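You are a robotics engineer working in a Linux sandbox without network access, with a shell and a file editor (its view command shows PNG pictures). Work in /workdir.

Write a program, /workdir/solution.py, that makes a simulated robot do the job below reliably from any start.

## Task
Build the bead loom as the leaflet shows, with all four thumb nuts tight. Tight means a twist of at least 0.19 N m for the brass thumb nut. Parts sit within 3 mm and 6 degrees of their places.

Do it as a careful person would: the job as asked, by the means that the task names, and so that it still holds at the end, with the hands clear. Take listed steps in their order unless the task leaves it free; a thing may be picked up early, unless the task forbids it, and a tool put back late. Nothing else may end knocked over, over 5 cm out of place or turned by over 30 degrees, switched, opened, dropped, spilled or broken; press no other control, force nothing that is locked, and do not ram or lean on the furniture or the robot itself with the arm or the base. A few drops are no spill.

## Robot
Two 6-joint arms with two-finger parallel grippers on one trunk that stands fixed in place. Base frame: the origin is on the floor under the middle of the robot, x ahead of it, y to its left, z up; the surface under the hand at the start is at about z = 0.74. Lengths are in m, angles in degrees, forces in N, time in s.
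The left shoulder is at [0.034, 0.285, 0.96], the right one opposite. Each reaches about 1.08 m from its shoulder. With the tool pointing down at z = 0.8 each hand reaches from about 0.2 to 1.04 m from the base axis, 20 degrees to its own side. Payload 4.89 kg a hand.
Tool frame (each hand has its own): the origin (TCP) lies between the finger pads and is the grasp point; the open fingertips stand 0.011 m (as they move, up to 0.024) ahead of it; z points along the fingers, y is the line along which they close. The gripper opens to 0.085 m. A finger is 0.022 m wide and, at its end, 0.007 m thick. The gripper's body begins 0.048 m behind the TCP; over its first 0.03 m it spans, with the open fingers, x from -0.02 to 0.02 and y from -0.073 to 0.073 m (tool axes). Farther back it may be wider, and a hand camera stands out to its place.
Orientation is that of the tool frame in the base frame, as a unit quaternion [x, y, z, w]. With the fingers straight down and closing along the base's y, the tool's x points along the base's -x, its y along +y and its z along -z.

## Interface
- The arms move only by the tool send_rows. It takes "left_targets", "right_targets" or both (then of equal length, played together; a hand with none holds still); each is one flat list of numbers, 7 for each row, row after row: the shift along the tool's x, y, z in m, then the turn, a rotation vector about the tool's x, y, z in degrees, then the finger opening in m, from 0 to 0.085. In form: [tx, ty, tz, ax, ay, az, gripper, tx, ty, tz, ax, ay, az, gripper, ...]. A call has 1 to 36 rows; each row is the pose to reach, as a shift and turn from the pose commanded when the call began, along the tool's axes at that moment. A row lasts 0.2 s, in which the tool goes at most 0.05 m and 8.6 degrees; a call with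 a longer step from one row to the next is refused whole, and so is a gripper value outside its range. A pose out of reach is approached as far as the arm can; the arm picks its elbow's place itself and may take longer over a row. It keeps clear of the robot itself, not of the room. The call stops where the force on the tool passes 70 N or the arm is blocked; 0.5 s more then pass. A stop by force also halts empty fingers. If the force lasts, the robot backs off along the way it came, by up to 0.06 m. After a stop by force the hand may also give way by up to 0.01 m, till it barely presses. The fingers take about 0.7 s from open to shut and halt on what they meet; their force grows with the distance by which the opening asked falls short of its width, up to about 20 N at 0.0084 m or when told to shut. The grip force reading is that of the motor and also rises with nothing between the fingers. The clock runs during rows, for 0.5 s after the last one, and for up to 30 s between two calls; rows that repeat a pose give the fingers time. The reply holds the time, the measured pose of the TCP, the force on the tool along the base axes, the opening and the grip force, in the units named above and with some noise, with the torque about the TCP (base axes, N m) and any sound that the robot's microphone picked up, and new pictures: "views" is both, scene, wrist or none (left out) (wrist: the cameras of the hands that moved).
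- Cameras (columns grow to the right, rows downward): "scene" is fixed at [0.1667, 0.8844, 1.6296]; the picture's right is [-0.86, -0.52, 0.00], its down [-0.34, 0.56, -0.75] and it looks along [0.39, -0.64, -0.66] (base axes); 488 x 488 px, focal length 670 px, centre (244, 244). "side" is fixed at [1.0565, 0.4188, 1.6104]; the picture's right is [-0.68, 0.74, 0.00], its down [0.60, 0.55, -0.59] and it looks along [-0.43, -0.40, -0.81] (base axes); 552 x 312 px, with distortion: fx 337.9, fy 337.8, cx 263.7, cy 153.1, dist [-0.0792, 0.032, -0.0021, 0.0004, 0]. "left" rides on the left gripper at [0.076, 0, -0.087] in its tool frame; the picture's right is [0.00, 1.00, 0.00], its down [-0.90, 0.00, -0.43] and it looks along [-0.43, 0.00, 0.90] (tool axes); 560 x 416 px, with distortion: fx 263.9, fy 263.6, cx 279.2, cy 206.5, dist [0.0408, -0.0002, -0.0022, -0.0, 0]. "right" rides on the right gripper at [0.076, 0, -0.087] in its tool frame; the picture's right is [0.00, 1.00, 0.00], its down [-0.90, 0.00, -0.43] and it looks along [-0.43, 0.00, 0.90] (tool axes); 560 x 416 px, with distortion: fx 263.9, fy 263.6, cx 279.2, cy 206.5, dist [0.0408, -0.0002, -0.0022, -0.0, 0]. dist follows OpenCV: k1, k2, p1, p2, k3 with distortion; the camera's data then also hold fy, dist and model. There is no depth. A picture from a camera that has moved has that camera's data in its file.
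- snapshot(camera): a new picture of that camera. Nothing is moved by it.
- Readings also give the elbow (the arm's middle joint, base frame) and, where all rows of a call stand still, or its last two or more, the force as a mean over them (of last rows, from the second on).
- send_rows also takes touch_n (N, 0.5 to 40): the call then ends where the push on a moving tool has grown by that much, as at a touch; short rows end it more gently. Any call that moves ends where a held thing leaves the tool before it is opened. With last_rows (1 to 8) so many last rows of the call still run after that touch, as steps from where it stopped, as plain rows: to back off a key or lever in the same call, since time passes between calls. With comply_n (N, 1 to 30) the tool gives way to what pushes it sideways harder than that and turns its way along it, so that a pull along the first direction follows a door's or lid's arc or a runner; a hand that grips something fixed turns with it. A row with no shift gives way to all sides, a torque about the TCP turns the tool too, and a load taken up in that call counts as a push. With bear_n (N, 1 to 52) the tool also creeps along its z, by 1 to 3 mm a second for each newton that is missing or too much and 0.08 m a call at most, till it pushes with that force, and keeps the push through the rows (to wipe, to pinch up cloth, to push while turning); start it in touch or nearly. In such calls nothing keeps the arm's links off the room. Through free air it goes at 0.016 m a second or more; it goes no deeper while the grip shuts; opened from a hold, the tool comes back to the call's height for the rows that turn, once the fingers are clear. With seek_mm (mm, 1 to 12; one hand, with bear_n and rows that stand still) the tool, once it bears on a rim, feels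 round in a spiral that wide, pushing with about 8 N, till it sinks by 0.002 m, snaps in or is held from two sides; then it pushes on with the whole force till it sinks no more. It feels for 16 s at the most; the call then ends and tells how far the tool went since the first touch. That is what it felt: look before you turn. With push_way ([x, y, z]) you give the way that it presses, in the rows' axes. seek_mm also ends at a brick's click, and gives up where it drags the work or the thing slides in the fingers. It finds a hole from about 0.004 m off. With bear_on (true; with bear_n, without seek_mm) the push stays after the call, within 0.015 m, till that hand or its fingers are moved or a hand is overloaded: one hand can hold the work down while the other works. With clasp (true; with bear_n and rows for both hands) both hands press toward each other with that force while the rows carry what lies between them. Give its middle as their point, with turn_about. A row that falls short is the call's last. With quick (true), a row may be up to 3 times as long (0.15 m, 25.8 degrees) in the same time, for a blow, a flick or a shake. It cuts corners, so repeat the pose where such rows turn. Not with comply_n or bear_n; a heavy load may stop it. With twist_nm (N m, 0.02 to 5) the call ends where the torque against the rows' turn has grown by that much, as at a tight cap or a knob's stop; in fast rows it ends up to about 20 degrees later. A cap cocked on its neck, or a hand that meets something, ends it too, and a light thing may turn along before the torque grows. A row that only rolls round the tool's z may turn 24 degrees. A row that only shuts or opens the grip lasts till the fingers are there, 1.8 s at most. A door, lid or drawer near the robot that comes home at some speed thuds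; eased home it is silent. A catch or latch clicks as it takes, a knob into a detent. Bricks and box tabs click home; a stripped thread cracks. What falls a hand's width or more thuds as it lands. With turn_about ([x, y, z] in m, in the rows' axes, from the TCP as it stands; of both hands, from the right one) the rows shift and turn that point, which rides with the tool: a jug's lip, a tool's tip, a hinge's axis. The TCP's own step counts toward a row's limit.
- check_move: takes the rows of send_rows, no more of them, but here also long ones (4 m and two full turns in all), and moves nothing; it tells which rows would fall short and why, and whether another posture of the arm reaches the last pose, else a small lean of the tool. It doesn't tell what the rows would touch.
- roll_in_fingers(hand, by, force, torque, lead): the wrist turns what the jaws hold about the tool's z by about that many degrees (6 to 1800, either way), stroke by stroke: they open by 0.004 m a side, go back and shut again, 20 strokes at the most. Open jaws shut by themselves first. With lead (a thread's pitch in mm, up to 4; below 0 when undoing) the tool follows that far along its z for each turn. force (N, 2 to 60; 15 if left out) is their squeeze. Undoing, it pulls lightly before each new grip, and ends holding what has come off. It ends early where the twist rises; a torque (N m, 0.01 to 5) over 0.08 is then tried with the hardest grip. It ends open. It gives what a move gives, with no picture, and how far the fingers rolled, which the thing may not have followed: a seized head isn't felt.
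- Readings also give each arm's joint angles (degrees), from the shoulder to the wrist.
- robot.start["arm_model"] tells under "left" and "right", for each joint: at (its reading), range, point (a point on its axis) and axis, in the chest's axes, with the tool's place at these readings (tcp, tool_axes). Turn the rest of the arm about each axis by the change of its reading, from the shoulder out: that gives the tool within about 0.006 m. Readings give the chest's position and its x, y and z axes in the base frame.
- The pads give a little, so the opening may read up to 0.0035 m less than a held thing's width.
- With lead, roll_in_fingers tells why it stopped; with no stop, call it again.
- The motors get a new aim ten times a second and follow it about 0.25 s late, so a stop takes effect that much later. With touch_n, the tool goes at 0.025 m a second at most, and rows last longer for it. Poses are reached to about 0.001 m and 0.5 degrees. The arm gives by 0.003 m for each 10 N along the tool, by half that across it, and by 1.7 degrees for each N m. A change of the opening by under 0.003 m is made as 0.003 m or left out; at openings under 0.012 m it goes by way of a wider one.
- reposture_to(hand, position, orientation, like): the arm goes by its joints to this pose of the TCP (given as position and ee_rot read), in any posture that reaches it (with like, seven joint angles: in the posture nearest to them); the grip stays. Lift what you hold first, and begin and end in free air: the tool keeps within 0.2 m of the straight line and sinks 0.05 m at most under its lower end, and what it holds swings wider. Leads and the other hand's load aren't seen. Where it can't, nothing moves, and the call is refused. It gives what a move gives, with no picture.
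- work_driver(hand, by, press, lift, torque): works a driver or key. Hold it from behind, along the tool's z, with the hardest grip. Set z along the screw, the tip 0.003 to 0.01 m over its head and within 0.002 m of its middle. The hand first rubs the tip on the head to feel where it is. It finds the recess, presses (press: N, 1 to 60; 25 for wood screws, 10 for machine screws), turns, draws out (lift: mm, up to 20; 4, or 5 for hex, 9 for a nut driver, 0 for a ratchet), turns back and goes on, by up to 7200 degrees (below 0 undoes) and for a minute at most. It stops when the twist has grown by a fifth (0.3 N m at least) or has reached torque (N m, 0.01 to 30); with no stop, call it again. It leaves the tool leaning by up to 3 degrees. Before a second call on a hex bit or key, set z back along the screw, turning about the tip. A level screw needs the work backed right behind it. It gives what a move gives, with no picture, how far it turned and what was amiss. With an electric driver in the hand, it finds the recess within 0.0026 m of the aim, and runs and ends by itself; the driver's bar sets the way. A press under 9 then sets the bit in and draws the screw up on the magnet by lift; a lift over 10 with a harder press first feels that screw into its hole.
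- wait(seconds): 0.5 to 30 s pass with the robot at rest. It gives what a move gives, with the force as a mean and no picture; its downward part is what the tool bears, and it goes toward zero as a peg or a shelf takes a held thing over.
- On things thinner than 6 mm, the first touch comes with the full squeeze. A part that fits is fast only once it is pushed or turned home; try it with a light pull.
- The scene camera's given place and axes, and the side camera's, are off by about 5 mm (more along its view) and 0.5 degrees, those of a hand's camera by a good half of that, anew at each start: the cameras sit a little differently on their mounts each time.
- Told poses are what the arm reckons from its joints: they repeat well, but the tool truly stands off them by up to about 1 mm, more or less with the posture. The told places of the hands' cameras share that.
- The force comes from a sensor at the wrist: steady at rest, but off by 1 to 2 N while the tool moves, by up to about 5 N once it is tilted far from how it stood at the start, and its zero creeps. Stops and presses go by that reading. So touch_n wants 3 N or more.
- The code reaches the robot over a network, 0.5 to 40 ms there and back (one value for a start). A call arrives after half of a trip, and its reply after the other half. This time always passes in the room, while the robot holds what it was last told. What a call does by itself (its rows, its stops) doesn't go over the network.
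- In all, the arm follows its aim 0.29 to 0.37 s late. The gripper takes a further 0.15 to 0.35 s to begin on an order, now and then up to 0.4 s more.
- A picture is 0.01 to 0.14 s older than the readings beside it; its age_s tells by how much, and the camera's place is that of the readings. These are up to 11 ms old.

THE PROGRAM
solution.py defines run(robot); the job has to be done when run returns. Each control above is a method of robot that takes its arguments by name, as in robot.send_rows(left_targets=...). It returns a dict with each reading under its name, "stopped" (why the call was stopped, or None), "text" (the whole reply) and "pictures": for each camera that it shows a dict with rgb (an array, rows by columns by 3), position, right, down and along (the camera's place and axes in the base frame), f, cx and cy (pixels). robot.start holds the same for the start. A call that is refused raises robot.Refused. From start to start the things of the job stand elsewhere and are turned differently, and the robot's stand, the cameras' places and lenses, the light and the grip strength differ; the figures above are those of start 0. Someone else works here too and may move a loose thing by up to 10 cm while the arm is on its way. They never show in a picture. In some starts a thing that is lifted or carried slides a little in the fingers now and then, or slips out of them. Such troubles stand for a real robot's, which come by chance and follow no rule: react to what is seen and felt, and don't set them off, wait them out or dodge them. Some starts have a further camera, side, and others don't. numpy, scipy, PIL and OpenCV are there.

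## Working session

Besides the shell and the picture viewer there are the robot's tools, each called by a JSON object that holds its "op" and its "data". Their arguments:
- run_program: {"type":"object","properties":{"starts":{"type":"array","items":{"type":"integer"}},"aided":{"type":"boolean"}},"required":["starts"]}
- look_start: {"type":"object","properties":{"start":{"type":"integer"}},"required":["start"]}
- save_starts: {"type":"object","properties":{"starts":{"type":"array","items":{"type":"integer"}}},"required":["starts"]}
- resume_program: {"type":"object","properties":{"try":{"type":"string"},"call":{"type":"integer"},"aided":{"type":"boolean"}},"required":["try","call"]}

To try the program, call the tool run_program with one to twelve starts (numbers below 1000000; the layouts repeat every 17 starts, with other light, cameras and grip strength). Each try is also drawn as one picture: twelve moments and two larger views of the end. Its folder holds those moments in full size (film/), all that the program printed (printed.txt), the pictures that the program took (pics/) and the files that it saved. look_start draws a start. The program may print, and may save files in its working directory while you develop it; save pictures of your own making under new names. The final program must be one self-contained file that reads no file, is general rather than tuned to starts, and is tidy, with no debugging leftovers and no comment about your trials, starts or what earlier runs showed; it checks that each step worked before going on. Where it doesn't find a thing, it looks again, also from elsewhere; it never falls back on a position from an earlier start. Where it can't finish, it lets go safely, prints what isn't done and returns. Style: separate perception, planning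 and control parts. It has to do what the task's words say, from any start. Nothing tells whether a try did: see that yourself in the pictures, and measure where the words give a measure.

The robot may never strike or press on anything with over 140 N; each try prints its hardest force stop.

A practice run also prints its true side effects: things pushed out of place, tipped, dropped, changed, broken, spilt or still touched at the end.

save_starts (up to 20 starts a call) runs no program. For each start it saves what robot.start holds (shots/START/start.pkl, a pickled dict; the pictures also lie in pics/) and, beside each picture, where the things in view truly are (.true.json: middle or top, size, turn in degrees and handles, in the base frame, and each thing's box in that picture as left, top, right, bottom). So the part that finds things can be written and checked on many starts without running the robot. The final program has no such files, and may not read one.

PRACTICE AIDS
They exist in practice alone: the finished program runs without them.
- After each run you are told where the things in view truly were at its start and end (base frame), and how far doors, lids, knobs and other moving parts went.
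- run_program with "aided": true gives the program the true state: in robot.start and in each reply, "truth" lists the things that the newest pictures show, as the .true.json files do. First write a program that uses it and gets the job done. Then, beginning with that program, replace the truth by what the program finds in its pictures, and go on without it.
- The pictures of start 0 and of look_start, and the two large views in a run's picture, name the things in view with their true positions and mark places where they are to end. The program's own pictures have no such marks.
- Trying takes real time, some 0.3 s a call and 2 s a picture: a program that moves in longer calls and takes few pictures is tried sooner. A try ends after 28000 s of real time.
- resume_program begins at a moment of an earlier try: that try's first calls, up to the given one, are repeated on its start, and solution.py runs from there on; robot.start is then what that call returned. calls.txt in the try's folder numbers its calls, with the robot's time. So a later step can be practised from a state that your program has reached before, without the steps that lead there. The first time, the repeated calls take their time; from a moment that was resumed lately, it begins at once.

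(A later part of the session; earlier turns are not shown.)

```bash
cd /workdir; ls runs/014_start0; grep -n "PLAN 13" runs/014_start0/log.txt | head; awk '/PLAN 13/{f=1} f' runs/014_start0/log.txt | head -150 | cut -c1-170
```

```text
calls.txt
film
film.png
log.txt
pics
printed.txt
rec.pkl
solution.py
194:[  911 #320] PLAN 13 nut right seat cost 1.4 lean 0 w 24 open 32 yaw -7 tilt 0 at [ 661.2 -249.7  751.1] truth-est [-45.2  -1.3   1.9] yaw 92.0 tilt 0
[  911 #320] PLAN 13 nut right seat cost 1.4 lean 0 w 24 open 32 yaw -7 tilt 0 at [ 661.2 -249.7  751.1] truth-est [-45.2  -1.3   1.9] yaw 92.0 tilt 0
[  924 #323]  hover True [-0.   0.   0.1] 0.75
[  929 #325]  held  [ 0.9  0.  -1.5] pitch -0.5 0.71->0.77 truth-est [-45.2  -1.    1.7] yaw 92.0 tilt 0
[  936 #327]    . [-105.   -39.7  112.3] yaw 161.8 F [-0.1 -0.8 -0.9] Tz 0.0 w 23.9 
[  937 #328]    . [-105.5  -39.8  107. ] yaw 161.8 F [ 0.1 -0.9  0.1] Tz 0.01 w 23.9 
[  937 #328]  held  [-0.9 -0.   1. ] pitch -1.1 0.73->0.77 truth-est [-150.2 -116.5  -94. ] yaw 92.0 tilt 0
[  937 #328]  track loom base True [-0.4  0.7  0. ] 0.03 0.92
[  939 #329]    . [-104.7  -40.5   97.5] yaw 162.2 F [-0.6 -0.5 -0.1] Tz 0.01 w 23.9 
[  941 #330]    . [-105.3  -40.4   87.2] yaw 162.1 F [ 0.2 -0.7  0.6] Tz -0.03 w 23.6  the force on the tool changed by as much as was a
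[  941 #330]  inserted 5.2
[  944 #331]    . [-105.3  -39.7  106.8] yaw 7.6 F [-0.5 -0.1 -0.4] Tz 0.03 w 23.2 
[  946 #332]    . [-105.   -40.6  106.7] yaw -108.0 F [ 0.1 -0.3 -0.4] Tz 0.03 w 23.2 
[  947 #333]    . [-105.   -40.6  106.7] yaw -108.1 F [ 0.3 -0.3 -0.4] Tz 0.01 w 36.5 
[  950 #334]    . [-105.2  -40.5  110.4] yaw 46.5 F [ 0.5 -0.9 -0.5] Tz 0.02 w 36.5 
[  952 #335]    . [-105.1  -40.1  113.6] yaw 161.9 F [-0.2 -0.8 -0.6] Tz -0.01 w 36.5 
[  954 #336]    . [-105.2  -40.1  113.6] yaw 161.9 F [ 0.1 -1.3 -0.5] Tz 0.0 w 23.2 
[  956 #337]    . [-105.3  -40.1  113.2] yaw 7.5 F [ 1.7 -3.1 -0.4] Tz 0.01 w 23.2 
[  958 #338]    . [-105.3  -40.1  112.7] yaw -108.1 F [ 1.1 -3.5 -0.5] Tz 0.02 w 23.2 
[  959 #339]    . [-104.5  -39.8  113. ] yaw -107.8 F [-0.1 -0.2 -0.5] Tz 0.0 w 36.5 
[  962 #340]    . [-104.6  -39.8  113.1] yaw 46.7 F [ 0.2 -0.4 -0.4] Tz 0.01 w 36.5 
[  964 #341]    . [-104.9  -39.9  113.3] yaw 161.9 F [ 0.2 -0.8 -0.6] Tz 0.0 w 36.5 
[  966 #342]    . [-105.   -39.9  113.3] yaw 161.9 F [ 0.2 -1.8 -0.7] Tz 0.0 w 23.2 
[  968 #343]    . [-105.3  -40.3  113. ] yaw 7.7 F [ 0.4 -1.1 -0.2] Tz 0.03 w 23.2 
[  970 #344]    . [-105.8  -39.8  112.6] yaw -107.8 F [ 0.2 -3.1 -0.6] Tz 0.03 w 23.2 
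[  972 #345]    . [-104.8  -40.   112.6] yaw -107.8 F [-0.3 -0.5 -0.5] Tz 0.0 w 36.5 
[  974 #346]    . [-104.8  -40.   111.9] yaw 46.5 F [ 0.1 -0.5 -0.5] Tz 0.0 w 36.5 
[  976 #347]    . [-104.9  -39.9  111.8] yaw 162.1 F [-0.1 -0.5 -0.2] Tz 0.0 w 36.5 
[  978 #348]    . [-105.3  -39.8  111.9] yaw 162.1 F [-0.4 -2.5  0. ] Tz 0.01 w 23.2 
[  981 #349]    . [-105.1  -39.9  111.6] yaw 7.5 F [ 1.8 -2.9  0.1] Tz 0.03 w 23.2 
[  982 #350]    . [-105.3  -39.5  111.3] yaw -108.4 F [-0.1 -3.9 -0.5] Tz 0.02 w 23.2 
[  984 #351]    . [-104.7  -39.3  112. ] yaw -108.0 F [ 0.5 -0.6 -0.5] Tz -0.01 w 36.5 
[  986 #352]    . [-104.8  -39.9  112. ] yaw 46.5 F [ 0.1 -0.8 -0.8] Tz 0.02 w 36.5 
[  989 #353]    . [-105.1  -40.1  111.7] yaw 161.9 F [-0.2 -0.3 -0.3] Tz 0.01 w 36.5 
[  991 #354]    . [-105.6  -40.1  111.8] yaw 161.9 F [-0.3 -1.3 -0.1] Tz 0.0 w 23.2 
[  994 #355]    . [-105.5  -39.7  111.4] yaw 7.7 F [-2.7 -2.6  0.7] Tz 0.04 w 23.2 
[  996 #356]    . [-105.2  -39.8  110.9] yaw -107.8 F [ 0.3 -1.   0. ] Tz 0.03 w 23.2 
[  997 #357]    . [-105.3  -39.8  110.9] yaw -107.8 F [ 0.1  0.  -0.2] Tz 0.01 w 36.5 
[ 1000 #358]    . [-104.2  -40.1  111.4] yaw 46.2 F [ 0.1 -0.5 -0.4] Tz -0.01 w 36.5 
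[ 1002 #359]    . [-104.   -40.2  110.3] yaw 161.8 F [ 0.  -0.5 -0.5] Tz 0.0 w 36.5 
[ 1004 #360]    . [-104.9  -39.9  110.4] yaw 161.8 F [-0.6 -2.7  0.1] Tz -0.02 w 23.2 
[ 1009 #361]    . [-105.   -39.9  109.9] yaw -2.1 F [ 0.  -0.3  0. ] Tz -0.03 w 23.2 
[ 1013 #362]    . [-104.8  -40.4  109.9] yaw -108.0 F [-0.4  0.1 -0.4] Tz 0.02 w 23.2 
[ 1016 #363]    . [-104.9  -40.3  110.8] yaw -108.0 F [-0.3 -0.4 -0.3] Tz 0.0 w 36.5 
[ 1018 #364]    . [-104.4  -40.   110.6] yaw 46.4 F [ 0.2 -1.1 -0.4] Tz 0.01 w 36.5 
[ 1020 #365]    . [-104.7  -40.1  110.2] yaw 161.9 F [-0.4 -0.2 -0.7] Tz 0.01 w 36.5 
[ 1022 #366]    . [-104.7  -40.1  110.3] yaw 161.9 F [ 0.  -0.1 -0.6] Tz 0.01 w 23.2 
[ 1026 #367]    . [-105.   -40.2  109.9] yaw -1.9 F [ 1.7  0.8 -0.4] Tz 0.04 w 23.2 
[ 1029 #368]    . [-105.4  -39.8  109.6] yaw -107.8 F [-0.4 -0.4 -0.6] Tz 0.02 w 23.2 
[ 1030 #369]    . [-105.4  -39.8  109.6] yaw -107.8 F [ 0.1 -0.4 -0.6] Tz 0.01 w 36.5 
[ 1033 #370]    . [-105.5  -39.8  109.1] yaw 46.5 F [-0.4 -0.4 -0.5] Tz 0.01 w 36.5 
[ 1035 #371]    . [-105.1  -39.8  109.1] yaw 161.8 F [ 0.  -0.4 -0.3] Tz 0.0 w 36.5 
[ 1037 #372]    . [-105.1  -39.8  109.1] yaw 161.8 F [-0.5 -0.9 -0.1] Tz 0.01 w 23.2 
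[ 1042 #373]    . [-105.4  -40.   108.5] yaw -1.8 F [-0.3 -0.4 -0.3] Tz -0.02 w 23.2 
[ 1045 #374]    . [-105.3  -40.2  108.6] yaw -107.8 F [-0.4 -0.1 -2.9] Tz 0.05 w 23.2 
[ 1048 #375]    . [-105.   -40.3  109.8] yaw -107.8 F [ 0.1 -0.3  0.2] Tz 0.01 w 36.5 
[ 1050 #376]    . [-104.7  -40.1  110. ] yaw 46.3 F [-0.1 -0.9 -0.4] Tz 0.01 w 36.5 
[ 1052 #377]    . [-104.9  -40.3  109.4] yaw 161.8 F [-0.1 -0.5 -0.2] Tz 0.0 w 36.5 
[ 1054 #378]    . [-104.9  -40.3  109.4] yaw 161.8 F [ 0.2 -0.6 -0.3] Tz 0.0 w 23.2 
[ 1055 #379]    . [-104.9  -40.2  109.4] yaw 154.3 F [ 0.2 -0.8 -0.1] Tz -0.09 w 23.2  the torque grew by the amount asked; the commande
[ 1056 #380]    . [-104.9  -40.2  109.4] yaw 154.5 F [-0.1 -1.1  0.2] Tz -0.01 w 36.5 
[ 1057 #381]    . [-104.9  -40.3  109.4] yaw 162.1 F [ 0.1 -0.4 -0.2] Tz 0.0 w 36.5 
[ 1059 #382]    . [-104.9  -40.3  109.4] yaw 162.1 F [-0.1 -0.6  0. ] Tz -0.01 w 23.9 
[ 1060 #383]    . [-104.9  -40.3  109.5] yaw 159.0 F [-0.1 -0.6 -0.2] Tz -0.04 w 23.6 
[ 1062 #384]    . [-104.9  -40.   109.5] yaw 156.5 F [2.3 0.8 0.3] Tz 0.01 w 23.2 
[ 1063 #385]    . [-104.8  -40.1  109.5] yaw 156.0 F [ 0.3 -0.7  0.2] Tz -0.01 w 23.2 
[ 1064 #386]    . [-104.8  -40.1  109.5] yaw 153.1 F [-0.1 -0.3 -0.4] Tz 0.06 w 23.2 
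[ 1066 #387]    . [-104.8  -40.1  109.5] yaw 153.1 F [ 0.2 -0.3 -0.5] Tz 0.05 w 23.2 
[ 1067 #388]    . [-104.8  -39.9  109.4] yaw 150.1 F [ 2.8  1.4 -0.1] Tz 0.1 w 23.2 
[ 1068 #389]    . [-104.8  -39.8  109.4] yaw 150.0 F [2.7 1.3 0.1] Tz 0.07 w 23.2 
[ 1069 #390]    . [-104.8  -39.9  109.4] yaw 147.4 F [-1.7  1.8 -0.5] Tz 0.08 w 23.2 
[ 1070 #391]    . [-104.7  -39.9  109.4] yaw 144.3 F [-2.1  1.8  0. ] Tz 0.12 w 23.2 
[ 1072 #392]    . [-104.8  -40.   109.4] yaw 144.1 F [-1.6  1.4 -0.1] Tz 0.06 w 23.2 
[ 1073 #393]    . [-104.8  -39.9  109.5] yaw 141.2 F [ 0.5  2.7 -0.3] Tz 0.17 w 23.2 
[ 1074 #394]    . [-104.7  -39.9  109.5] yaw 141.0 F [ 1.   3.6 -0.4] Tz 0.08 w 23.2 
[ 1076 #395]    . [-104.9  -40.   109.5] yaw 138.2 F [-1.4  2.1 -0.3] Tz 0.14 w 23.2 
[ 1077 #396]    . [-104.9  -40.1  109.5] yaw 137.9 F [ 0.7  3.6 -0.3] Tz 0.11 w 23.2 
[ 1078 #397]    . [-105.2  -39.9  109.5] yaw 135.0 F [0.9 2.6 0.1] Tz 0.16 w 23.6 
[ 1079 #398]    . [-105.2  -39.9  109.5] yaw 134.8 F [1.4 2.7 0. ] Tz 0.09 w 23.6 
[ 1081 #399]    . [-105.4  -40.3  109.4] yaw 132.0 F [-0.9  1.9  0. ] Tz 0.2 w 23.6 
[ 1082 #400]    . [-105.4  -40.3  109.4] yaw 131.8 F [-0.4  0.  -0.1] Tz 0.1 w 23.6 
[ 1083 #401]    . [-105.4  -40.3  109.4] yaw 129.1 F [-0.2 -0.8 -0.2] Tz 0.18 w 23.9 
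[ 1084 #402]    . [-105.4  -40.3  109.4] yaw 129.1 F [ 0.4 -0.7 -0.5] Tz 0.1 w 23.9 
[ 1086 #403]    . [-105.5  -40.3  109.4] yaw 126.3 F [ 0.  -1.3 -0.4] Tz 0.15 w 24.3 
[ 1087 #404]    . [-105.4  -40.2  109.3] yaw 123.0 F [ 0.  -0.2 -0.5] Tz 0.18 w 24.3 
[ 1088 #405]    . [-105.4  -40.2  109.3] yaw 122.9 F [ 0.  -0.2 -0.3] Tz 0.11 w 24.3 
[ 1089 #406]    . [-105.5  -40.1  109.3] yaw 120.3 F [-0.6 -1.3 -0.4] Tz 0.15 w 24.7 
[ 1091 #407]    . [-105.   -40.   109.4] yaw 117.1 F [ 0.2 -0.4  0. ] Tz 0.14 w 24.7 
[ 1092 #408]    . [-104.9  -39.9  109.4] yaw 113.9 F [-0.7 -0.3  0.1] Tz 0.13 w 24.7 
[ 1093 #409]    . [-104.9  -40.   109.4] yaw 111.0 F [ 0.3 -0.3 -0.4] Tz 0.11 w 24.7 
[ 1094 #410]    . [-104.9  -40.   109.4] yaw 107.8 F [ 0.6 -0.2 -0.3] Tz 0.11 w 24.7 
[ 1096 #411]    . [-104.9  -40.   109.4] yaw 104.7 F [ 0.2 -0.8 -0.2] Tz 0.09 w 24.7 
[ 1097 #412]    . [-104.9  -40.   109.4] yaw 102.1 F [-0.3 -0.7  0.5] Tz 0.05 w 24.7 
[ 1098 #413]    . [-105.   -40.   109.4] yaw 98.8 F [ 2.4  0.9 -0.1] Tz 0.02 w 24.3 
[ 1099 #414]    . [-105.1  -40.   109.5] yaw 95.9 F [3.  0.4 0.2] Tz -0.01 w 23.9 
[ 1101 #415]    . [-105.1  -40.   109.5] yaw 92.8 F [ 3.3  1.2 -0.5] Tz -0.07 w 23.6 
[ 1102 #416]    . [-105.2  -40.1  109.5] yaw 90.1 F [ 0.2 -0.7 -0.3] Tz 0.03 w 23.2 
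[ 1103 #417]    . [-105.1  -40.1  109.5] yaw 87.0 F [ 0.3 -0.2 -0.6] Tz 0.17 w 23.2 
[ 1104 #418]    . [-105.1  -40.1  109.5] yaw 87.0 F [-0.1 -0.3  0. ] Tz 0.11 w 23.2 
[ 1106 #419]    . [-105.1  -40.1  109.5] yaw 84.2 F [-0.4 -0.6  0.3] Tz 0.21 w 23.6 
[ 1107 #420]    . [-105.1  -40.1  109.5] yaw 84.1 F [-0.2 -0.1  0.1] Tz 0.13 w 23.6 
[ 1108 #421]    . [-105.   -40.1  109.5] yaw 81.2 F [ 0.5 -0.4  0. ] Tz 0.18 w 23.9 
[ 1110 #422]    . [-105.   -40.1  109.5] yaw 81.2 F [-0.1 -0.3  0. ] Tz 0.13 w 23.9 
[ 1111 #423]    . [-105.5  -39.8  109.6] yaw 78.4 F [ 2.2 -0.3 -0.5] Tz 0.14 w 23.9 
[ 1113 #424]    . [-105.5  -39.8  112.8] yaw 74.6 F [ 0.4 -0.5  0.9] Tz 0.0 w 0.0  the held thing left the tool; the commanded pose 
[ 1114 #425]    . [-105.2  -40.1  112.7] yaw 71.9 F [-3.3 -2.4  7.9] Tz 0.03 w 0.0 
[ 1115 #426]    . [-105.3  -40.3  112.7] yaw 69.4 F [-2.9 -2.1 13.7] Tz 0.01 w 0.0 
[ 1116 #427]    . [-105.   -40.4  112.7] yaw 65.8 F [-3.4 -3.  19.6] Tz 0.1 w 0.0 
[ 1118 #428]    . [-105.1  -40.5  112.7] yaw 63.0 F [-2.  -3.7 24.3] Tz -0.05 w 0.0 
[ 1120 #429]    . [-105.1  -40.5  112.8] yaw 63.0 F [ 0.2 -0.7  0. ] Tz 0.0 w 36.1 
[ 1122 #430]    . [-104.4  -39.    97.7] yaw 162.2 F [0.9 0.2 4. ] Tz -0.03 w 36.5 
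[ 1124 #431]    . [-105.2  -38.7   98.7] yaw 162.3 F [-0.8 -2.2  6.7] Tz 0.06 w 24.3 
[ 1126 #432]    . [-105.   -39.7  104.8] yaw 158.9 F [-0.9  1.6 -7.2] Tz 0.09 w 24.7 
[ 1127 #433]    . [-104.6  -39.8  109.7] yaw 159.0 F [-1.3  1.  -7.7] Tz 0.07 w 24.7 
[ 1128 #434]    . [-105.1  -40.1  109.5] yaw 156.2 F [-0.6  0.4 -6.4] Tz 0.08 w 24.7 
[ 1129 #435]    . [-105.   -40.6  109.5] yaw 153.0 F [-0.1 -0.5 -6.2] Tz 0.09 w 24.7 
[ 1130 #436]    . [-105.   -40.6  109.6] yaw 152.9 F [-0.4 -0.5 -6.5] Tz 0.08 w 24.7 
[ 1132 #437]    . [-105.   -40.5  109.6] yaw 149.9 F [-0.4 -0.2 -6.5] Tz 0.1 w 24.7 
[ 1133 #438]    . [-105.   -40.5  109.7] yaw 149.9 F [-0.3  0.3 -6.5] Tz 0.07 w 24.7 
[ 1134 #439]    . [-105.1  -39.9  109.5] yaw 147.1 F [-0.1 -3.2 -5.1] Tz 0.16 w 24.7 
[ 1136 #440]    . [-105.1  -40.   109.5] yaw 147.1 F [-0.2 -3.3 -4.9] Tz 0.14 w 24.7 
[ 1137 #441]    . [-105.4  -39.9  109.2] yaw 143.9 F [-0.5 -1.8 -5. ] Tz 0.14 w 24.7 
[ 1138 #442]    . [-104.9  -39.4  109.5] yaw 141.0 F [-0.1 -2.5 -5.7] Tz 0.14 w 24.7 
[ 1139 #443]    . [-104.8  -40.   109.1] yaw 137.9 F [ 0.1 -0.9 -5.8] Tz 0.07 w 24.7 
[ 1141 #444]    . [-104.9  -40.   109.6] yaw 135.0 F [-0.7 -0.4 -5.9] Tz 0.09 w 24.7 
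[ 1142 #445]    . [-105.   -40.   109.8] yaw 131.8 F [-0.1 -1.1 -5.9] Tz 0.06 w 24.7 
[ 1143 #446]    . [-105.   -40.1  109. ] yaw 129.1 F [ 0.1 -0.5 -5.6] Tz 0.03 w 24.3 
[ 1144 #447]    . [-105.   -40.2  109.3] yaw 125.7 F [-0.1 -0.8 -5.4] Tz -0.01 w 23.9 
[ 1146 #448]    . [-105.   -40.3  109.5] yaw 123.0 F [ 0.7 -0.2 -5.9] Tz -0.01 w 23.9 
[ 1147 #449]    . [-104.9  -40.4  109.9] yaw 119.8 F [ 0.4 -0.4 -5.5] Tz -0.06 w 23.2 
[ 1148 #450]    . [-105.3  -39.9  109.6] yaw 117.3 F [-0.2 -3.3 -5. ] Tz 0.17 w 23.2 
[ 1149 #451]    . [-105.3  -39.9  109.5] yaw 117.3 F [-0.2 -2.9 -5.2] Tz 0.13 w 23.2 
[ 1151 #452]    . [-104.8  -39.8  109.2] yaw 114.4 F [-1.2 -1.5 -5.3] Tz 0.31 w 23.2 
[ 1152 #453]    . [-104.6  -39.7  109.6] yaw 114.2 F [-0.7  0.  -5.3] Tz 0.22 w 23.2 
[ 1154 #454]    . [-104.7  -39.6  109.8] yaw 114.2 F [-0.3 -1.1 -0.4] Tz 0.0 w 36.5 
[ 1156 #455]    . [-104.8  -39.4  136.3] yaw 113.7 F [-0.3 -0.8 -1.1] Tz 0.0 w 36.5 
[ 1156 #455]  twist 0.295
[ 1168 #460]  track loom base True [ 2.2 -3.3  0. ] 0.42 0.82
[ 1168 #460]  SEATED 13 [0.4 0.9] truth-est [-150.7 -114.4  -67.5] yaw 92.0 tilt 0
[ 1178 #463]  inspect [ 616.6 -250.9] 120 missing [] 3s
[ 1178 #463] PLAN 14 nut right seat cost 1.4 lean 0 w 24 open 32 yaw -0 tilt 0 at [ 616.1 -251.1  751. ] truth-est [-0.1  0.1  2. ] yaw 92.0 tilt 0
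[ 1191 #466]  hover True [-0.   0.   0.1] 0.74
[ 1196 #468]  held  [ 1.  -0.  -1.7] pitch -0.4 0.69->0.77 truth-est [-0.1 -0.4  1.8] yaw 92.0 tilt 1
[ 1203 #470]    . [-104.5   40.5  112. ] yaw 163.3 F [-0.4 -1.2 -0.6] Tz 0.0 w 24.7 
[ 1204 #471]    . [-105.6   39.4  106.8] yaw 163.8 F [-0.5 -1.  -0.1] Tz 0.02 w 24.7 
[ 1204 #471]  held  [-0.3 -0.1  0.1] pitch -1.1 0.75->0.78 truth-est [-0.8  0.1 -0. ] yaw -104.0 tilt 1
[ 1204 #471]  track loom base True [-0.9  0.6  0. ] 0.11 0.85
[ 1206 #472]    . [-105.7   39.5   98.4] yaw 163.7 F [ 0.2 -0.4 -0.1] Tz 0.02 w 24.7 
[ 1207 #473]    . [-105.3   40.3   87.3] yaw 163.7 F [ 0.1 -0.6  0.8] Tz 0.02 w 24.7  the force on the tool changed by as much as was a
[ 1207 #473]  inserted 5.3
[ 1210 #474]    . [-105.1   39.9  106.4] yaw 9.6 F [-0.5 -1.3 -0.3] Tz 0.05 w 24.7 
```

```bash
cd /workdir; grep -v '^\[.*\]    \.' runs/014_start13/log.txt | cut -c1-200 | head -120
```

```text
[   68 #23]  inspect [ 755.5 -345.2] 210 missing ['cheek', 'cheek', 'cheek', 'cheek', 'keeper', 'keeper', 'keeper', 'keeper'] 14s
[   97 #29]  inspect [759.9 246.7] 210 missing [] 4s
[   97 #29] survey [821.1 -55.7 739.3] 87.5 bias [ 0.6  0.1 -0.9] trays 2 missing []
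[  118 #33]  inspect [670.2 200.3] 120 missing ['cheek', 'cheek'] 1s
[  118 #33] SETBACK there is no cheek to take where one was seen [670.2 200.3 768.5]
[  134 #37]  track tray True [-1.4  5.9  0.1] 1.05 0.60
[  134 #37]  inspect [670.2 200.3] 210 missing ['cheek'] 3s
[  153 #41]  inspect [670.2 199.8] 120 missing ['cheek', 'cheek'] 1s
[  153 #41] PLAN 0 cheek right seat cost 1.0 lean 0 w 64 open 78 yaw -0 tilt 0 at [670.8 199.8 768.2] truth-est [-0.8  0.2  0.8] yaw -90.0 tilt 0
[  163 #44]  hover True [ 0.   0.  -0.1] 0.87
[  168 #46]  held  [-0.3 -0.1 -0.3] pitch 0.2 0.62->0.78 truth-est [-0.8  0.1  0.9] yaw -90.0 tilt 0
[  174 #49]  held  [-0.  -0.1  0.2] pitch 0.1 0.81->0.83 truth-est [-0.4 -0.   1.1] yaw -92.0 tilt 1
[  174 #49]  track loom base True [ 0.3 -0.3  0. ] 0.10 0.95
[  186 #52]  inserted -0.4
[  204 #59]  SEATED 0 [0.3 0.5] truth-est [-0.8  0.2  0.7] yaw -93.0 tilt 0
[  219 #63]  track tray True [5.7 0.6 0. ] 0.91 0.45
[  219 #63]  inspect [844.2 199.2] 120 missing ['cheek'] 1s
[  219 #63] PLAN 1 cheek left seat cost 10.0 lean 15 w 64 open 78 yaw -0 tilt 0 at [786.4 199.8 768.8] truth-est [-0.4  0.2  0.2] yaw -90.0 tilt 0
[  229 #66]  hover True [ 0. -0. -0.] 0.93
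[  234 #68]  held  [-0.2 -0.1 -0.2] pitch -0.2 0.66->0.75 truth-est [-0.4  0.5  0.3] yaw -90.0 tilt 0
[  239 #71]  held  [-0.2 -0.   0.3] pitch 0.3 0.84->0.87 truth-est [-0.3  0.8  0.5] yaw -93.0 tilt 0
[  239 #71]  track loom base True [ 0.6 -0.5  0. ] 0.10 0.94
[  252 #75]  inserted -0.2
[  270 #82]  SEATED 1 [0.5 0.2] truth-est [-0.5 -0.1  0.7] yaw -92.0 tilt 0
[  280 #85]  track loom base True [-0.9  0.5  0. ] 0.08 0.84
[  280 #85]  inspect [844.3 199.6] 120 missing ['cheek'] 0s
[  280 #85] PLAN 2 cheek left seat cost 10.0 lean 15 w 64 open 78 yaw -0 tilt 0 at [844.3 199.6 768.8] truth-est [-0.3  0.4  0.2] yaw -90.0 tilt 0
[  289 #88]  hover True [ 0.   0.  -0.1] 0.94
[  295 #90]  held  [-0.4  0.   0.5] pitch 0.1 0.82->0.88 truth-est [-0.4  0.2  0.3] yaw -90.0 tilt 0
[  300 #93]  held  [-0. -0.  0.] pitch 0.0 0.88->0.89 truth-est [-0.9 -0.2  0.9] yaw -92.0 tilt 1
[  300 #93]  track loom base True [ 0.7 -0.1  0. ] 0.17 0.94
[  312 #96]  inserted 0.5
[  330 #103]  SEATED 2 [0.6 0.9] truth-est [-0.5  0.2  0.7] yaw -92.0 tilt 0
[  339 #106]  inspect [670.2 200.3] 210 missing [] 2s
[  351 #109]  inspect [728.4 199.5] 120 missing [] 0s
[  351 #109] PLAN 3 cheek left seat cost 0.0 lean 0 w 64 open 78 yaw -0 tilt 0 at [728.3 199.9 768.9] truth-est [-0.3  0.1  0.1] yaw -90.0 tilt 0
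[  360 #112]  hover True [ 0.   0.  -0.1] 0.93
[  365 #114]  held  [-0.4 -0.1  0.3] pitch 0.5 0.80->0.87 truth-est [-0.4  0.1  0.2] yaw -90.0 tilt 0
[  370 #117]  held  [-0. -0.  0.] pitch -0.2 0.85->0.86 truth-est [-0.6  0.4  0.7] yaw -92.0 tilt 0
[  370 #117]  track loom base True [0.4 0.2 0. ] 0.03 0.95
[  381 #120]  inserted 0.1
[  399 #127]  SEATED 3 [0.4 0.3] truth-est [ 0.6 -0.2  0.7] yaw -92.0 tilt 0
[  414 #131]  track tray False [0. 0. 0.] 0.00 0.16
[  414 #131] SETBACK the base or a tray has moved None
[  461 #147]  inspect [ 755.6 -345.2] 210 missing ['keeper', 'keeper', 'keeper', 'keeper'] 8s
[  484 #151]  inspect [760.1 246.7] 210 missing [] 2s
[  484 #151] survey [821.2 -55.7 739.4] 87.5 bias [ 0.6  0.1 -0.9] trays 2 missing []
[  502 #155]  inspect [ 684.2 -393.4] 120 missing [] 1s
[  502 #155] PLAN 4 dish right seat cost 1.5 lean 0 w 50 open 64 yaw -6 tilt 0 at [ 683.9 -392.9  754.8] truth-est [ 0.1 -0.1  0.2] yaw -6.0 tilt 0
[  512 #158]  hover True [-0.  -0.2 -0.1] 0.78
[  518 #160]  held  [-0.   0.   0.1] pitch -0.4 0.50->0.51 truth-est [0.1 0.1 0.2] yaw -6.0 tilt 0
[  526 #163]  held  [-0.4  0.1  0. ] pitch 0.1 0.42->0.46 truth-est [-0.3  0.1  0.1] yaw 88.0 tilt 0
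[  526 #163]  track loom base True [0.3 1.  0. ] 0.15 0.81
[  533 #166]  inserted 0.5
[  548 #173]  SEATED 4 [1.  1.3] truth-est [-0.3  0.8  0.7] yaw 88.0 tilt 0
[  558 #176]  inspect [ 809.1 -323. ] 120 missing [] 1s
[  558 #176] PLAN 5 spring bar right seat cost 0.0 lean 0 w 14 open 28 yaw -6 tilt 0 at [ 808.6 -323.5  760. ] truth-est [-0.6  0.5  2. ] yaw -96.0 tilt 0
[  570 #179]  hover True [ 0.1 -0.   0. ] 0.53
[  574 #181]  held  [-0.5 -0.2  0.3] pitch -0.8 0.40->0.47 truth-est [-0.7  0.6  2. ] yaw -96.0 tilt 1
[  580 #184]  held  [-3.   0.   4.6] pitch -3.8 0.46->0.56 truth-est [-1.3  0.4  2.4] yaw -93.0 tilt 1
[  580 #184]  track loom base True [0.  0.5 0. ] 0.08 0.87
[  588 #187]  inserted -1.3
[  606 #194]  SEATED 5 [1.8 0.4] truth-est [-0.4 -0.3  0.7] yaw -92.0 tilt 0
[  616 #197]  track loom base True [ 0.7 -1.   0. ] 0.15 0.77
[  616 #197]  inspect [ 799.4 -410.5] 120 missing [] 1s
[  616 #197] PLAN 6 spring bar right seat cost 0.0 lean 0 w 14 open 28 yaw -6 tilt 0 at [ 799.1 -410.9  759.5] truth-est [-0.1  0.9  2.5] yaw -96.0 tilt 0
[  626 #200]  hover True [ 0.  -0.   0.1] 0.55
[  631 #202]  held  [-0.7 -0.3  0.3] pitch -1.1 0.43->0.48 truth-est [-1.1  0.7  2.4] yaw -96.0 tilt 1
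[  638 #205]  held  [-1.8 -0.3  2.8] pitch -1.7 0.43->0.53 truth-est [-0.6  0.8  3.3] yaw -93.0 tilt 14
[  638 #205]  track loom base True [-0.6  0.9  0. ] 0.15 0.87
[  646 #208]  inserted -1.9
[  664 #215]  SEATED 6 [2.3 0.8] truth-est [0.1 0.7 0.7] yaw -92.0 tilt 16
[  674 #218]  inspect [ 813.5 -279.6] 120 missing [] 1s
[  674 #218] PLAN 7 roller right seat cost 0.6 lean 0 w 22 open 30 yaw -6 tilt 0 at [ 813.4 -279.5  760.7] truth-est [-0.4  0.5  1.3] yaw -96.0 tilt 0
[  683 #221]  hover True [ 0.1 -0.   0.1] 0.57
[  688 #223]  held  [-1.3 -0.1  0.8] pitch -0.5 0.36->0.47 truth-est [-0.5  0.6  1.2] yaw -96.0 tilt 0
[  694 #226]  held  [ 0.5  0.1 -0.6] pitch 0.5 0.55->0.57 truth-est [-2.1  0.4  1.8] yaw -93.0 tilt 1
[  694 #226]  track loom base True [-0.2 -0.   0. ] 0.16 0.87
[  702 #229]  inserted -1.0
[  720 #236]  SEATED 7 [0.8 0.1] truth-est [-0.8 -0.5  0.7] yaw -93.0 tilt 1
[  730 #239]  inspect [ 803.8 -367.1] 120 missing [] 1s
[  730 #239] PLAN 8 roller right seat cost 10.6 lean 15 w 22 open 30 yaw -6 tilt 0 at [ 803.7 -367.2  761.2] truth-est [-0.7  0.2  0.8] yaw -96.0 tilt 0
[  740 #242]  hover True [0.1 0.  0. ] 0.63
[  745 #244]  held  [-0.6 -0.   0.3] pitch 0.5 0.53->0.62 truth-est [-0.8  0.5  0.7] yaw -96.0 tilt 0
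[  752 #247]  held  [-0. -0. -0.] pitch -0.1 0.65->0.66 truth-est [-1.3  0.2  1.3] yaw -93.0 tilt 0
[  752 #247]  track loom base True [-0.6  0.4  0. ] 0.23 0.92
[  760 #250]  inserted -0.3
[  778 #257]  SEATED 8 [0.9 0.3] truth-est [-0.6  0.8  0.7] yaw -93.0 tilt 0
[  794 #261]  inspect [786.8 293.5] 120 missing [] 1s
[  794 #261] PLAN 9 keeper left mat cost 10.0 lean 0 w 64 open 78 yaw -0 tilt 0 at [786.4 293.7 753.5] truth-est [-0.4  0.3 -0.5] yaw -90.0 tilt 0
[  805 #264]  hover True [ 0.1 -0.   0.5] 0.77
[  810 #266]  held  [-0.2 -0.   0.1] pitch -4.0 0.59->0.63 truth-est [-0.4  0.1 -0.9] yaw -90.0 tilt 0
[  819 #269]  held SLID [-0.6 -0.   1.7] pitch 0.3 0.27->0.67 truth-est [-0.4  0.8 -1.6] yaw -90.0 tilt 0
[  842 #276]  track loom base True [ 1.1 -0.2  0. ] 0.14 0.85
[  842 #276]  track tray True [-0.8  3.7  0. ] 0.07 0.60
[  842 #276]  inspect [685.  60.] 120 missing [] 0s
[  842 #276] PLAN 9 keeper right seat cost 2.0 lean 0 w 64 open 78 yaw -0 tilt 0 at [684.5  59.7 747.1] truth-est [-0.5  0.3 -0.1] yaw -90.0 tilt 0
[  851 #279]  hover True [ 0.  -0.1  0.3] 0.80
[  856 #281]  held  [-0.2 -0.  -0.2] pitch 1.2 0.45->0.50 truth-est [-0.5  0.  -0.4] yaw -90.0 tilt 0
[  862 #284]  held  [-1.1 -0.   1.4] pitch -1.3 0.65->0.70 truth-est [-0.3  0.3  0.1] yaw -93.0 tilt 0
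[  862 #284]  track loom base True [ 0.  -0.1  0. ] 0.03 0.95
[  870 #287]  inserted 0.5
[  887 #294]  SEATED 9 [0.4 0.2] truth-est [-0.8  0.4  0.2] yaw -92.0 tilt 0
[  906 #300]  track loom base True [-1.   1.1  0. ] 0.04 0.83
[  906 #300]  inspect [844.5 293.4] 120 missing [] 0s
[  906 #300] PLAN 10 keeper left seat cost 11.3 lean 15 w 64 open 78 yaw -0 tilt 0 at [844.6 293.6 754.2] truth-est [-0.6  0.4 -1.2] yaw -90.0 tilt 0
[  915 #303]  hover True [ 0.  -0.  -0.4] 0.72
[  920 #305]  held  [-0.1 -0.1  0.3] pitch -1.7 0.58->0.62 truth-est [-0.6  0.4  0.2] yaw -90.0 tilt 0
[  926 #308]  held  [-0.8  0.   0.9] pitch -2.9 0.59->0.61 truth-est [-0.3  0.4  0.2] yaw -93.0 tilt 0
[  926 #308]  track loom base True [ 0.8 -1.   0. ] 0.10 0.91
[  935 #311]  inserted 0.6
[  952 #318]  SEATED 10 [2.1 0.8] truth-est [ 0.7 -0.1  0.2] yaw -93.0 tilt 0
[  963 #321]  track loom base True [-2.5  0.4  0. ] 0.80 0.75
[  963 #321]  inspect [728.6 293.9] 120 missing [] 1s
[  963 #321] PLAN 11 keeper left seat cost 1.0 lean 0 w 64 open 78 yaw -0 tilt 0 at [670.7 294.2 753.6] truth-est [-0.7 -0.2 -0.6] yaw -90.0 tilt 0
[  973 #324]  hover True [ 0.  -0.1  0.2] 0.74
[  978 #326]  held  [ 0.5 -0.  -0.5] pitch -3.2 0.58->0.65 truth-est [-0.7  0.5  0.1] yaw -90.0 tilt 0
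[  984 #329]  held  [-0.6 -0.   0.7] pitch -0.0 0.64->0.65 truth-est [-0.3  0.2 -1. ] yaw -93.0 tilt 0
[  984 #329]  track loom base True [ 2.6 -0.1  0. ] 0.88 0.96
[  992 #332]  inserted 0.8
```

```bash
cd /workdir; grep -v '^\[.*\]    \.' runs/014_start13/log.txt | cut -c1-200 | sed -n '121,200p'; cat tmp/common.py
```

```text
[ 1009 #339]  SEATED 11 [1.1 1.7] truth-est [0.7 0.4 0.2] yaw -92.0 tilt 0
[ 1023 #342]  track loom base True [-1.5 -0.3  0. ] 0.68 0.75
[ 1023 #342]  inspect [728.5 293.9] 120 missing [] 1s
[ 1023 #342] PLAN 12 keeper left mat cost 39.3 lean 30 w 14 open 28 yaw 90 tilt 180 at [728.5 293.9 757.7] truth-est [-0.5  0.1 -4.7] yaw -90.0 tilt 0
[ 1039 #346]  hover True [-0.  -0.   0.3] 0.81
[ 1044 #348]  held  [-1.8 -0.1  2. ] pitch -0.9 0.38->0.49 truth-est [ 0.2  0.1 -4. ] yaw -90.0 tilt 1
[ 1057 #352]  held  [-0.5  0.1  0.9] pitch -1.8 0.56->0.55 truth-est [-0.2  4.2  2.9] yaw 5.0 tilt 90
[ 1088 #360]  track loom base True [1.5 0.1 0. ] 0.64 0.84
[ 1088 #360]  track tray True [-0.8  2.6  0. ] 0.17 0.59
[ 1088 #360]  inspect [685.  60.] 120 missing ['keeper'] 0s
[ 1088 #360] SETBACK there is no keeper to take where one was seen [685.   60.  771.3]
[ 1098 #363]  inspect [685.  60.] 210 missing ['keeper'] 1s
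[ 1108 #366]  track tray True [ 0.6 -1.1  0. ] 0.29 0.55
[ 1108 #366]  inspect [685.  60.] 210 missing ['keeper'] 1s
[ 1118 #369]  track tray True [-0.8  6.7  0. ] 0.78 0.59
[ 1118 #369]  inspect [760.2 246.6] 210 missing ['keeper'] 1s
[ 1134 #373]  track tray True [ 0.9 -9.1  0. ] 0.01 0.95
[ 1134 #373]  track tray False [0. 0. 0.] 0.00 0.20
[ 1134 #373] SETBACK the base or a tray has moved None
[ 1181 #389]  inspect [ 755.5 -345.3] 210 missing ['keeper'] 7s
[ 1204 #393]  inspect [760.  246.7] 210 missing ['keeper'] 1s
[ 1204 #393] survey [821.2 -55.7 739.4] 87.5 bias [ 0.6  0.1 -0.9] trays 2 missing ['keeper']
[ 1214 #396]  track tray True [-2.4  2.3  0.1] 0.08 0.73
[ 1214 #396]  inspect [760.  246.7] 210 missing ['keeper'] 1s
[ 1230 #400]  track tray True [  0.3 -27.8   0. ] 0.34 0.94
[ 1230 #400]  track tray True [ 2.3 -2.2  0. ] 0.04 0.73
[ 1230 #400]  inspect [ 755.5 -345.3] 210 missing ['keeper'] 7s
[ 1247 #403]  track tray True [0.1 9.9 0. ] 0.49 0.73
[ 1247 #403]  inspect [821.2 -55.7] 210 missing ['keeper'] 1s
[ 1263 #407]  track tray True [-5.2  4.6  0. ] 0.14 0.68
[ 1263 #407]  track tray True [-0.7  0.8  0. ] 1.30 0.47
[ 1263 #407]  inspect [500.   0.] 210 missing ['keeper'] 0s
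[ 1274 #410]  track tray True [5.1 0.6 0. ] 0.09 0.63
[ 1274 #410]  track tray True [-0.4 -1.   0. ] 1.24 0.60
[ 1274 #410]  inspect [760.   0.] 210 missing ['keeper'] 1s
[ 1290 #414]  track tray True [-4.4 -6.3  0. ] 0.08 0.65
[ 1290 #414]  track tray True [ 0.9 -0.4  0. ] 0.02 0.69
[ 1290 #414]  inspect [ 500. -260.] 210 missing ['keeper'] 0s
[ 1300 #417]  track tray True [ 4.5 -5.6  0. ] 0.12 0.93
[ 1300 #417]  inspect [ 760. -260.] 210 missing ['keeper'] 7s
[ 1322 #421]  track tray False [0. 0. 0.] 0.00 0.24
[ 1322 #421] SETBACK the base or a tray has moved None
[ 1367 #436]  inspect [ 755.4 -345.4] 210 missing ['keeper'] 7s
[ 1390 #440]  inspect [760.  246.7] 210 missing ['keeper'] 1s
[ 1390 #440] survey [821.2 -55.8 739.4] 87.5 bias [ 0.6  0.1 -0.9] trays 2 missing ['keeper']
[ 1400 #443]  track tray True [-2.3  2.7  0.1] 0.04 0.72
[ 1400 #443]  inspect [760.  246.7] 210 missing ['keeper'] 1s
[ 1416 #447]  track tray True [ 0. -9.  0.] 0.12 0.95
[ 1416 #447]  track tray True [ 2.3 -2.6  0. ] 0.01 0.73
[ 1416 #447]  inspect [ 755.4 -345.4] 210 missing ['keeper'] 8s
[ 1434 #450]  track tray True [ 0.7 -2.2  0. ] 0.16 0.59
[ 1434 #450]  inspect [821.2 -55.8] 210 missing ['keeper'] 1s
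[ 1450 #454]  track tray True [-5.6 -2.   0. ] 0.22 0.68
[ 1450 #454]  track tray True [-0.4 -1.3  0. ] 0.07 0.55
[ 1450 #454]  inspect [500.   0.] 210 missing ['keeper'] 0s
[ 1460 #457]  track tray True [5.1 0.3 0. ] 0.04 0.64
[ 1460 #457]  track tray True [-0.8  1.2  0. ] 0.07 0.65
[ 1460 #457]  inspect [760.   0.] 210 missing ['keeper'] 1s
[ 1477 #461]  track tray True [-4.6 -6.1  0. ] 0.24 0.64
[ 1477 #461]  track tray True [ 1.  -0.4  0. ] 0.08 0.70
[ 1477 #461]  inspect [ 500. -260.] 210 missing ['keeper'] 0s
[ 1487 #464]  track tray True [ 4.5 -5.2  0. ] 0.22 0.93
[ 1487 #464]  inspect [ 760. -260.] 210 missing ['keeper'] 6s
[ 1509 #468]  track tray False [0. 0. 0.] 0.00 0.26
[ 1509 #468] SETBACK the base or a tray has moved None
[ 1554 #483]  inspect [ 755.4 -345.2] 210 missing ['keeper'] 7s
[ 1576 #487]  inspect [760.1 246.7] 210 missing ['keeper'] 1s
[ 1576 #487] survey [821.3 -55.6 739.4] 87.5 bias [ 0.6  0.1 -0.9] trays 2 missing ['keeper']
[ 1586 #490]  track tray True [-1.7  4.3  0.1] 0.09 0.70
[ 1586 #490]  inspect [760.1 246.7] 210 missing ['keeper'] 1s
[ 1602 #494]  track tray True [  0.2 -25.1   0. ] 0.43 0.91
[ 1602 #494]  track tray True [ 1.9 -4.1  0. ] 0.12 0.71
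[ 1602 #494]  inspect [ 755.4 -345.2] 210 missing ['keeper'] 7s
[ 1619 #497]  track tray True [0.1 6.9 0. ] 0.52 0.72
[ 1619 #497]  inspect [821.3 -55.6] 210 missing ['keeper'] 1s
[ 1635 #501]  track tray True [-5.  5.  0.] 0.09 0.69
[ 1635 #501]  track tray False [0. 0. 0.] 0.00 0.39
[ 1635 #501] SETBACK the base or a tray has moved None
[ 1679 #516]  inspect [ 755.5 -345.3] 210 missing ['keeper'] 6s
[ 1701 #520]  inspect [760.3 246.7] 210 missing ['keeper'] 1s
import pickle, sys, glob, json, time
sys.path.insert(0,'/workdir/tmp'); from mont import mont
for f in sorted(glob.glob('/workdir/src/*.py')): exec(compile(open(f).read(),f,'exec'))
np.set_printoptions(precision=2,suppress=True,linewidth=170)
def draw(view,things,others=(),box=None,z=3,pad=12,hand=True):
    E=[Edges(t,view,([view.hand] if hand else [])+[o for o in others if o is not t]).measure(2) for t in things]
    uv=np.vstack([e.pixels for e in E]+[view.project(np.array([t.position for t in things]))])
    if box is None: box=np.r_[np.clip(uv.min(0)-pad,0,view.size-20),np.maximum(uv.max(0)+pad,20)].astype(int)
    box=np.array(box)
    im=cv2.resize(view.rgb[box[1]:box[3],box[0]:box[2],::-1],None,fx=z,fy=z,interpolation=cv2.INTER_CUBIC)
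    for e in E:
        for p,a in zip((e.pixels-box[:2]+.5)*z-.5,e.agreement()): cv2.circle(im,(int(p[0]*16),int(p[1]*16)),int(8+3*z),(0,255,0) if a>.5 else (255,0,255),-1,cv2.LINE_AA,4)
    return im
def truth(s,name): return [pose(np.array(t['centre'])*1000,turn(Z,t['yaw'])) for t in json.load(open(f'/workdir/shots/{s}/pics/000_side.true.json'))['things'] if t['name']==name]
STARTS=(0,2,3,5,7,9,10,12,13,15)
def load(s,run='013'):
    out,T=pickle.load(open(f'/workdir/runs/{run}_start{s}/out.pkl','rb'))
    cams={k:Camera() for k in ('left','right')}; V={}
    for tag,side,pic,op in out: V.setdefault((tag,side),[]).append(View(pic,cams[side],min(op,85)))
    get=lambda n:[pose(np.array(x['centre'])*1000,turn(Z,x['yaw'])) for x in T if x['name']==n]
    return cams,V,get
def loadcal(s):
    cams,V,get=load(s); r=pickle.load(open('/workdir/tmp/cal.pkl','rb'))[s]
    for k in cams: cams[k].error,cams[k].cast=r[k][:2]
    return cams,V,get,Thing(BASE,r['right'][2])
def ortho(v,F,hx,hy,z,step=0.5):
    P=np.stack(np.meshgrid(np.arange(-hx,hx+step/2,step),np.arange(hy,-hy-step/2,-step),[z]),-1)[:,:,0]
    return sample(v.rgb[:,:,::-1].astype(np.float32),v.project(place(F,P))).astype(np.uint8)
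```

```bash
cd /workdir; awk '/PLAN 14/{f=1} f' runs/014_start0/log.txt | awk 'NR>50' | awk '{ if ($0 ~ /    \./) { if ($0 ~ /the /) print; } else print }' | cut -c1-190 | head -70
```

```text
[ 1315 #522]    . [-105.6   39.8  113. ] yaw 142.9 F [-5.  -3.1 15. ] Tz 0.03 w 17.1  the torque grew by the amount asked; the commande
[ 1359 #556]    . [-104.3   38.9  112.9] yaw 106.5 F [-0.4 -0.8 -0.4] Tz -0.01 w 0.0  the held thing left the tool; the commanded pose 
[ 1374 #566]  twist 0.330
[ 1385 #571]  SEATED 14 [0.3 1.4] truth-est [-0.5 -0.4  1.5] yaw -126.0 tilt 0
[ 1395 #574]  inspect [ 662.6 -294.9] 120 missing [] 2s
[ 1395 #574] PLAN 15 nut right seat cost 0.8 lean 0 w 24 open 38 yaw 0 tilt 0 at [ 662.6 -294.8  751. ] truth-est [-45.6  -1.2   2. ] yaw 92.0 tilt 0
[ 1407 #577]  hover True [-0.   0.   0.1] 0.75
[ 1411 #579]  held  [ 1.  -0.  -1.9] pitch -0.6 0.65->0.76 truth-est [-45.6  -1.1   1.9] yaw 92.0 tilt 0
[ 1420 #582]  held  [-0.1 -0.  -0. ] pitch -0.5 0.77->0.79 truth-est [-103.  -200.4  -25.5] yaw -126.0 tilt 0
[ 1420 #582]  track loom base True [-1.   0.9  0. ] 0.06 0.87
[ 1423 #584]    . [104.6 -39.2  87.1] yaw 164.9 F [-0.2 -0.5  0.1] Tz 0.02 w 24.7  the force on the tool changed by as much as was a
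[ 1423 #584]  inserted 5.1
[ 1534 #633]    . [105.  -39.9 112.7] yaw 125.9 F [ 0.1 -0.4  0.8] Tz 0.0 w 0.0  the held thing left the tool; the commanded pose 
[ 1539 #636]    . [105.9 -39.5 112.7] yaw 164.9 F [ 0.  -0.4  0.6] Tz -0.01 w 0.0  the held thing left the tool; the commanded pose 
[ 1543 #638]  twist 0.000
[ 1556 #643]  SEATED 15 [0.4 1.8] truth-est [-101.3 -202.1    1.5] yaw -126.0 tilt 0
[ 1556 #643] SETBACK the nut is not home [786.6  73.6 820.5]
[ 1571 #647]  track tray True [0.1 4.5 0. ] 0.51 0.69
[ 1571 #647]  inspect [786.6  73.6] 210 missing [] 1s
[ 1582 #650]  track tray True [3.7 2.5 0. ] 2.36 0.51
[ 1582 #650]  inspect [787.1  73.9] 120 missing [] 1s
[ 1582 #650] PLAN 15 nut left seat cost 0.7 lean 0 w 24 open 38 yaw -3 tilt 0 at [787.   73.7 820.7] truth-est [-101.  -201.7    1.3] yaw -126.0 tilt 0
[ 1589 #652]  hover True [-0.   0.1  0.2] 0.78
[ 1594 #654]  held  [ 0.3 -0.1 -0.6] pitch -2.3 0.76->0.81 truth-est [-101.  -201.8    1.1] yaw -126.0 tilt 0
[ 1601 #657]  held SLID [-0.1 -0.1  4.7] pitch -1.5 0.23->0.78 truth-est [ -98.8 -201.2  -24. ] yaw -126.0 tilt 5
[ 1601 #657]  track loom base False [0. 0. 0.] 0.00 0.26
[ 1601 #657] SETBACK the base or a tray has moved None
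[ 1606 #658]    . [ 88.5 121.8 111.2] yaw -0.1 F [ 1.2  0.  -0.1] Tz -0.01 w 0.0  the held thing left the tool; the commanded pose 
[ 1606 #658] SETBACK the nut slipped [625.3  73.7 874.1]
[ 1651 #675]  inspect [ 708.1 -313.4] 210 missing ['nut'] 5s
[ 1670 #679]  inspect [692.9 280.8] 210 missing ['nut'] 0s
[ 1670 #679] survey [650.3 -28.3 738.5] 117.0 bias [-0.7 -0.8 -2.3] trays 2 missing ['nut']
[ 1686 #683]  track loom base True [ 1.  -0.6 -0. ] 0.08 0.92
[ 1686 #683]  inspect [ 617.7 -295.8] 120 missing ['nut'] 1s
[ 1686 #683] PLAN 15 nut right seat cost 0.8 lean 0 w 24 open 38 yaw -2 tilt 0 at [ 617.6 -296.1  751.2] truth-est [-0.6  0.1  1.8] yaw 92.0 tilt 0
[ 1697 #686]  hover True [-0.   0.   0.2] 0.78
[ 1702 #688]  held  [ 1.  -0.1 -1.2] pitch -0.7 0.72->0.81 truth-est [-0.6 -0.9  1.6] yaw 92.0 tilt 1
[ 1710 #691]  held  [ 0.2  0.  -0.3] pitch 0.3 0.78->0.78 truth-est [-0.4 -0.   0.2] yaw -102.0 tilt 1
[ 1710 #691]  track loom base True [-1.3  0.9  0. ] 0.04 0.88
[ 1713 #693]    . [104.4 -39.9  95.8] yaw 164.9 F [-0.2 -0.6  0.4] Tz 0.02 w 24.7  the force on the tool changed by as much as was a
[ 1714 #694]  held  [ 0.4 -0.  -0.6] pitch 0.9 0.77->0.77 truth-est [-0.3  0.2  0.2] yaw -102.0 tilt 1
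[ 1714 #694]  track loom base True [-0.4 -0.2  0. ] 0.05 0.88
[ 1717 #696]    . [104.  -41.5  95.8] yaw 164.8 F [-0.2 -0.7  0. ] Tz 0.03 w 24.7  the force on the tool changed by as much as was a
[ 1718 #697]  held  [ 0.5  0.  -0.7] pitch 0.7 0.75->0.77 truth-est [-0.7 -0.7  0.4] yaw -101.0 tilt 0
[ 1718 #697]  track loom base True [ 0.3 -0.   0. ] 0.01 0.90
[ 1720 #699]    . [106.1 -41.1  95.9] yaw 164.9 F [-0.4 -0.6 -0.3] Tz 0.01 w 24.7  the force on the tool changed by as much as was a
[ 1721 #700]  held  [ 0.5  0.  -0.9] pitch 1.3 0.71->0.76 truth-est [-0.2 -0.6  0.6] yaw -102.0 tilt 0
[ 1721 #700]  track loom base True [0.  0.3 0. ] 0.00 0.90
[ 1724 #702]    . [106.2 -39.7  95.8] yaw 164.9 F [-0.3  0.3  0.1] Tz 0.01 w 24.7  the force on the tool changed by as much as was a
[ 1725 #703]  held  [ 0.6  0.  -1.1] pitch 1.2 0.71->0.79 truth-est [-0.1 -0.4  0.9] yaw -101.0 tilt 1
[ 1725 #703]  track loom base True [-0.3  0.1  0. ] 0.02 0.85
[ 1728 #705]    . [105.9 -38.9  95.3] yaw 164.9 F [ 0.  -0.3  0.3] Tz 0.03 w 24.7  the force on the tool changed by as much as was a
[ 1729 #706]  held  [ 0.5  0.  -1. ] pitch 1.0 0.74->0.82 truth-est [-0.3 -0.8  0.7] yaw -102.0 tilt 0
[ 1729 #706]  track loom base True [ 0.  -0.2  0. ] 0.02 0.86
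[ 1731 #708]    . [104.2 -39.   95.5] yaw 164.9 F [-0.2 -0.4  0.1] Tz 0.0 w 24.7  the force on the tool changed by as much as was a
[ 1732 #709]  held  [ 0.6 -0.  -1.1] pitch 1.1 0.71->0.82 truth-est [-0.6 -0.8  0.9] yaw -101.0 tilt 1
[ 1732 #709]  track loom base True [ 0.3 -0.1  0. ] 0.00 0.87
[ 1735 #711]    . [103.2 -39.9  95.6] yaw 164.9 F [-0.2 -0.4 -0.1] Tz 0.03 w 24.7  the force on the tool changed by as much as was a
[ 1736 #712]  held  [ 0.6 -0.  -1.1] pitch 1.1 0.70->0.80 truth-est [-0.9 -0.5  1. ] yaw -102.0 tilt 0
[ 1736 #712]  track loom base True [0.1 0.  0. ] 0.01 0.86
[ 1739 #714]    . [105.5 -42.4  95.6] yaw 165.1 F [-0.6 -0.6  0.3] Tz 0.03 w 24.7  the force on the tool changed by as much as was a
[ 1740 #715]  held  [-0.1  0.  -0.5] pitch 0.2 0.61->0.78 truth-est [-0.3  0.1  0.8] yaw -96.0 tilt 0
[ 1740 #715]  track loom base True [-0.3 -0.2  0. ] 0.03 0.92
[ 1743 #717]    . [107.2 -41.8  95.2] yaw 164.9 F [-0.4 -0.4  0.2] Tz 0.01 w 24.7  the force on the tool changed by as much as was a
[ 1744 #718]  held  [ 0.1  0.  -0.8] pitch 0.5 0.61->0.80 truth-est [-0.8 -0.2  0.9] yaw -96.0 tilt 0
[ 1744 #718]  track loom base True [-0.   0.2  0. ] 0.03 0.87
[ 1747 #720]    . [107.4 -38.8  95.3] yaw 164.9 F [-0.2 -0.5  0.7] Tz 0.0 w 24.7  the force on the tool changed by as much as was a
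[ 1748 #721]  held  [ 0.5  0.  -1.2] pitch 0.6 0.61->0.78 truth-est [-0.8 -0.   1.1] yaw -96.0 tilt 0
[ 1748 #721]  track loom base True [0.1 0.  0. ] 0.01 0.83
[ 1751 #723]    . [104.9 -36.7  95.2] yaw 164.9 F [-0.3  0.2  0. ] Tz 0.03 w 24.3  the force on the tool changed by as much as was a
```

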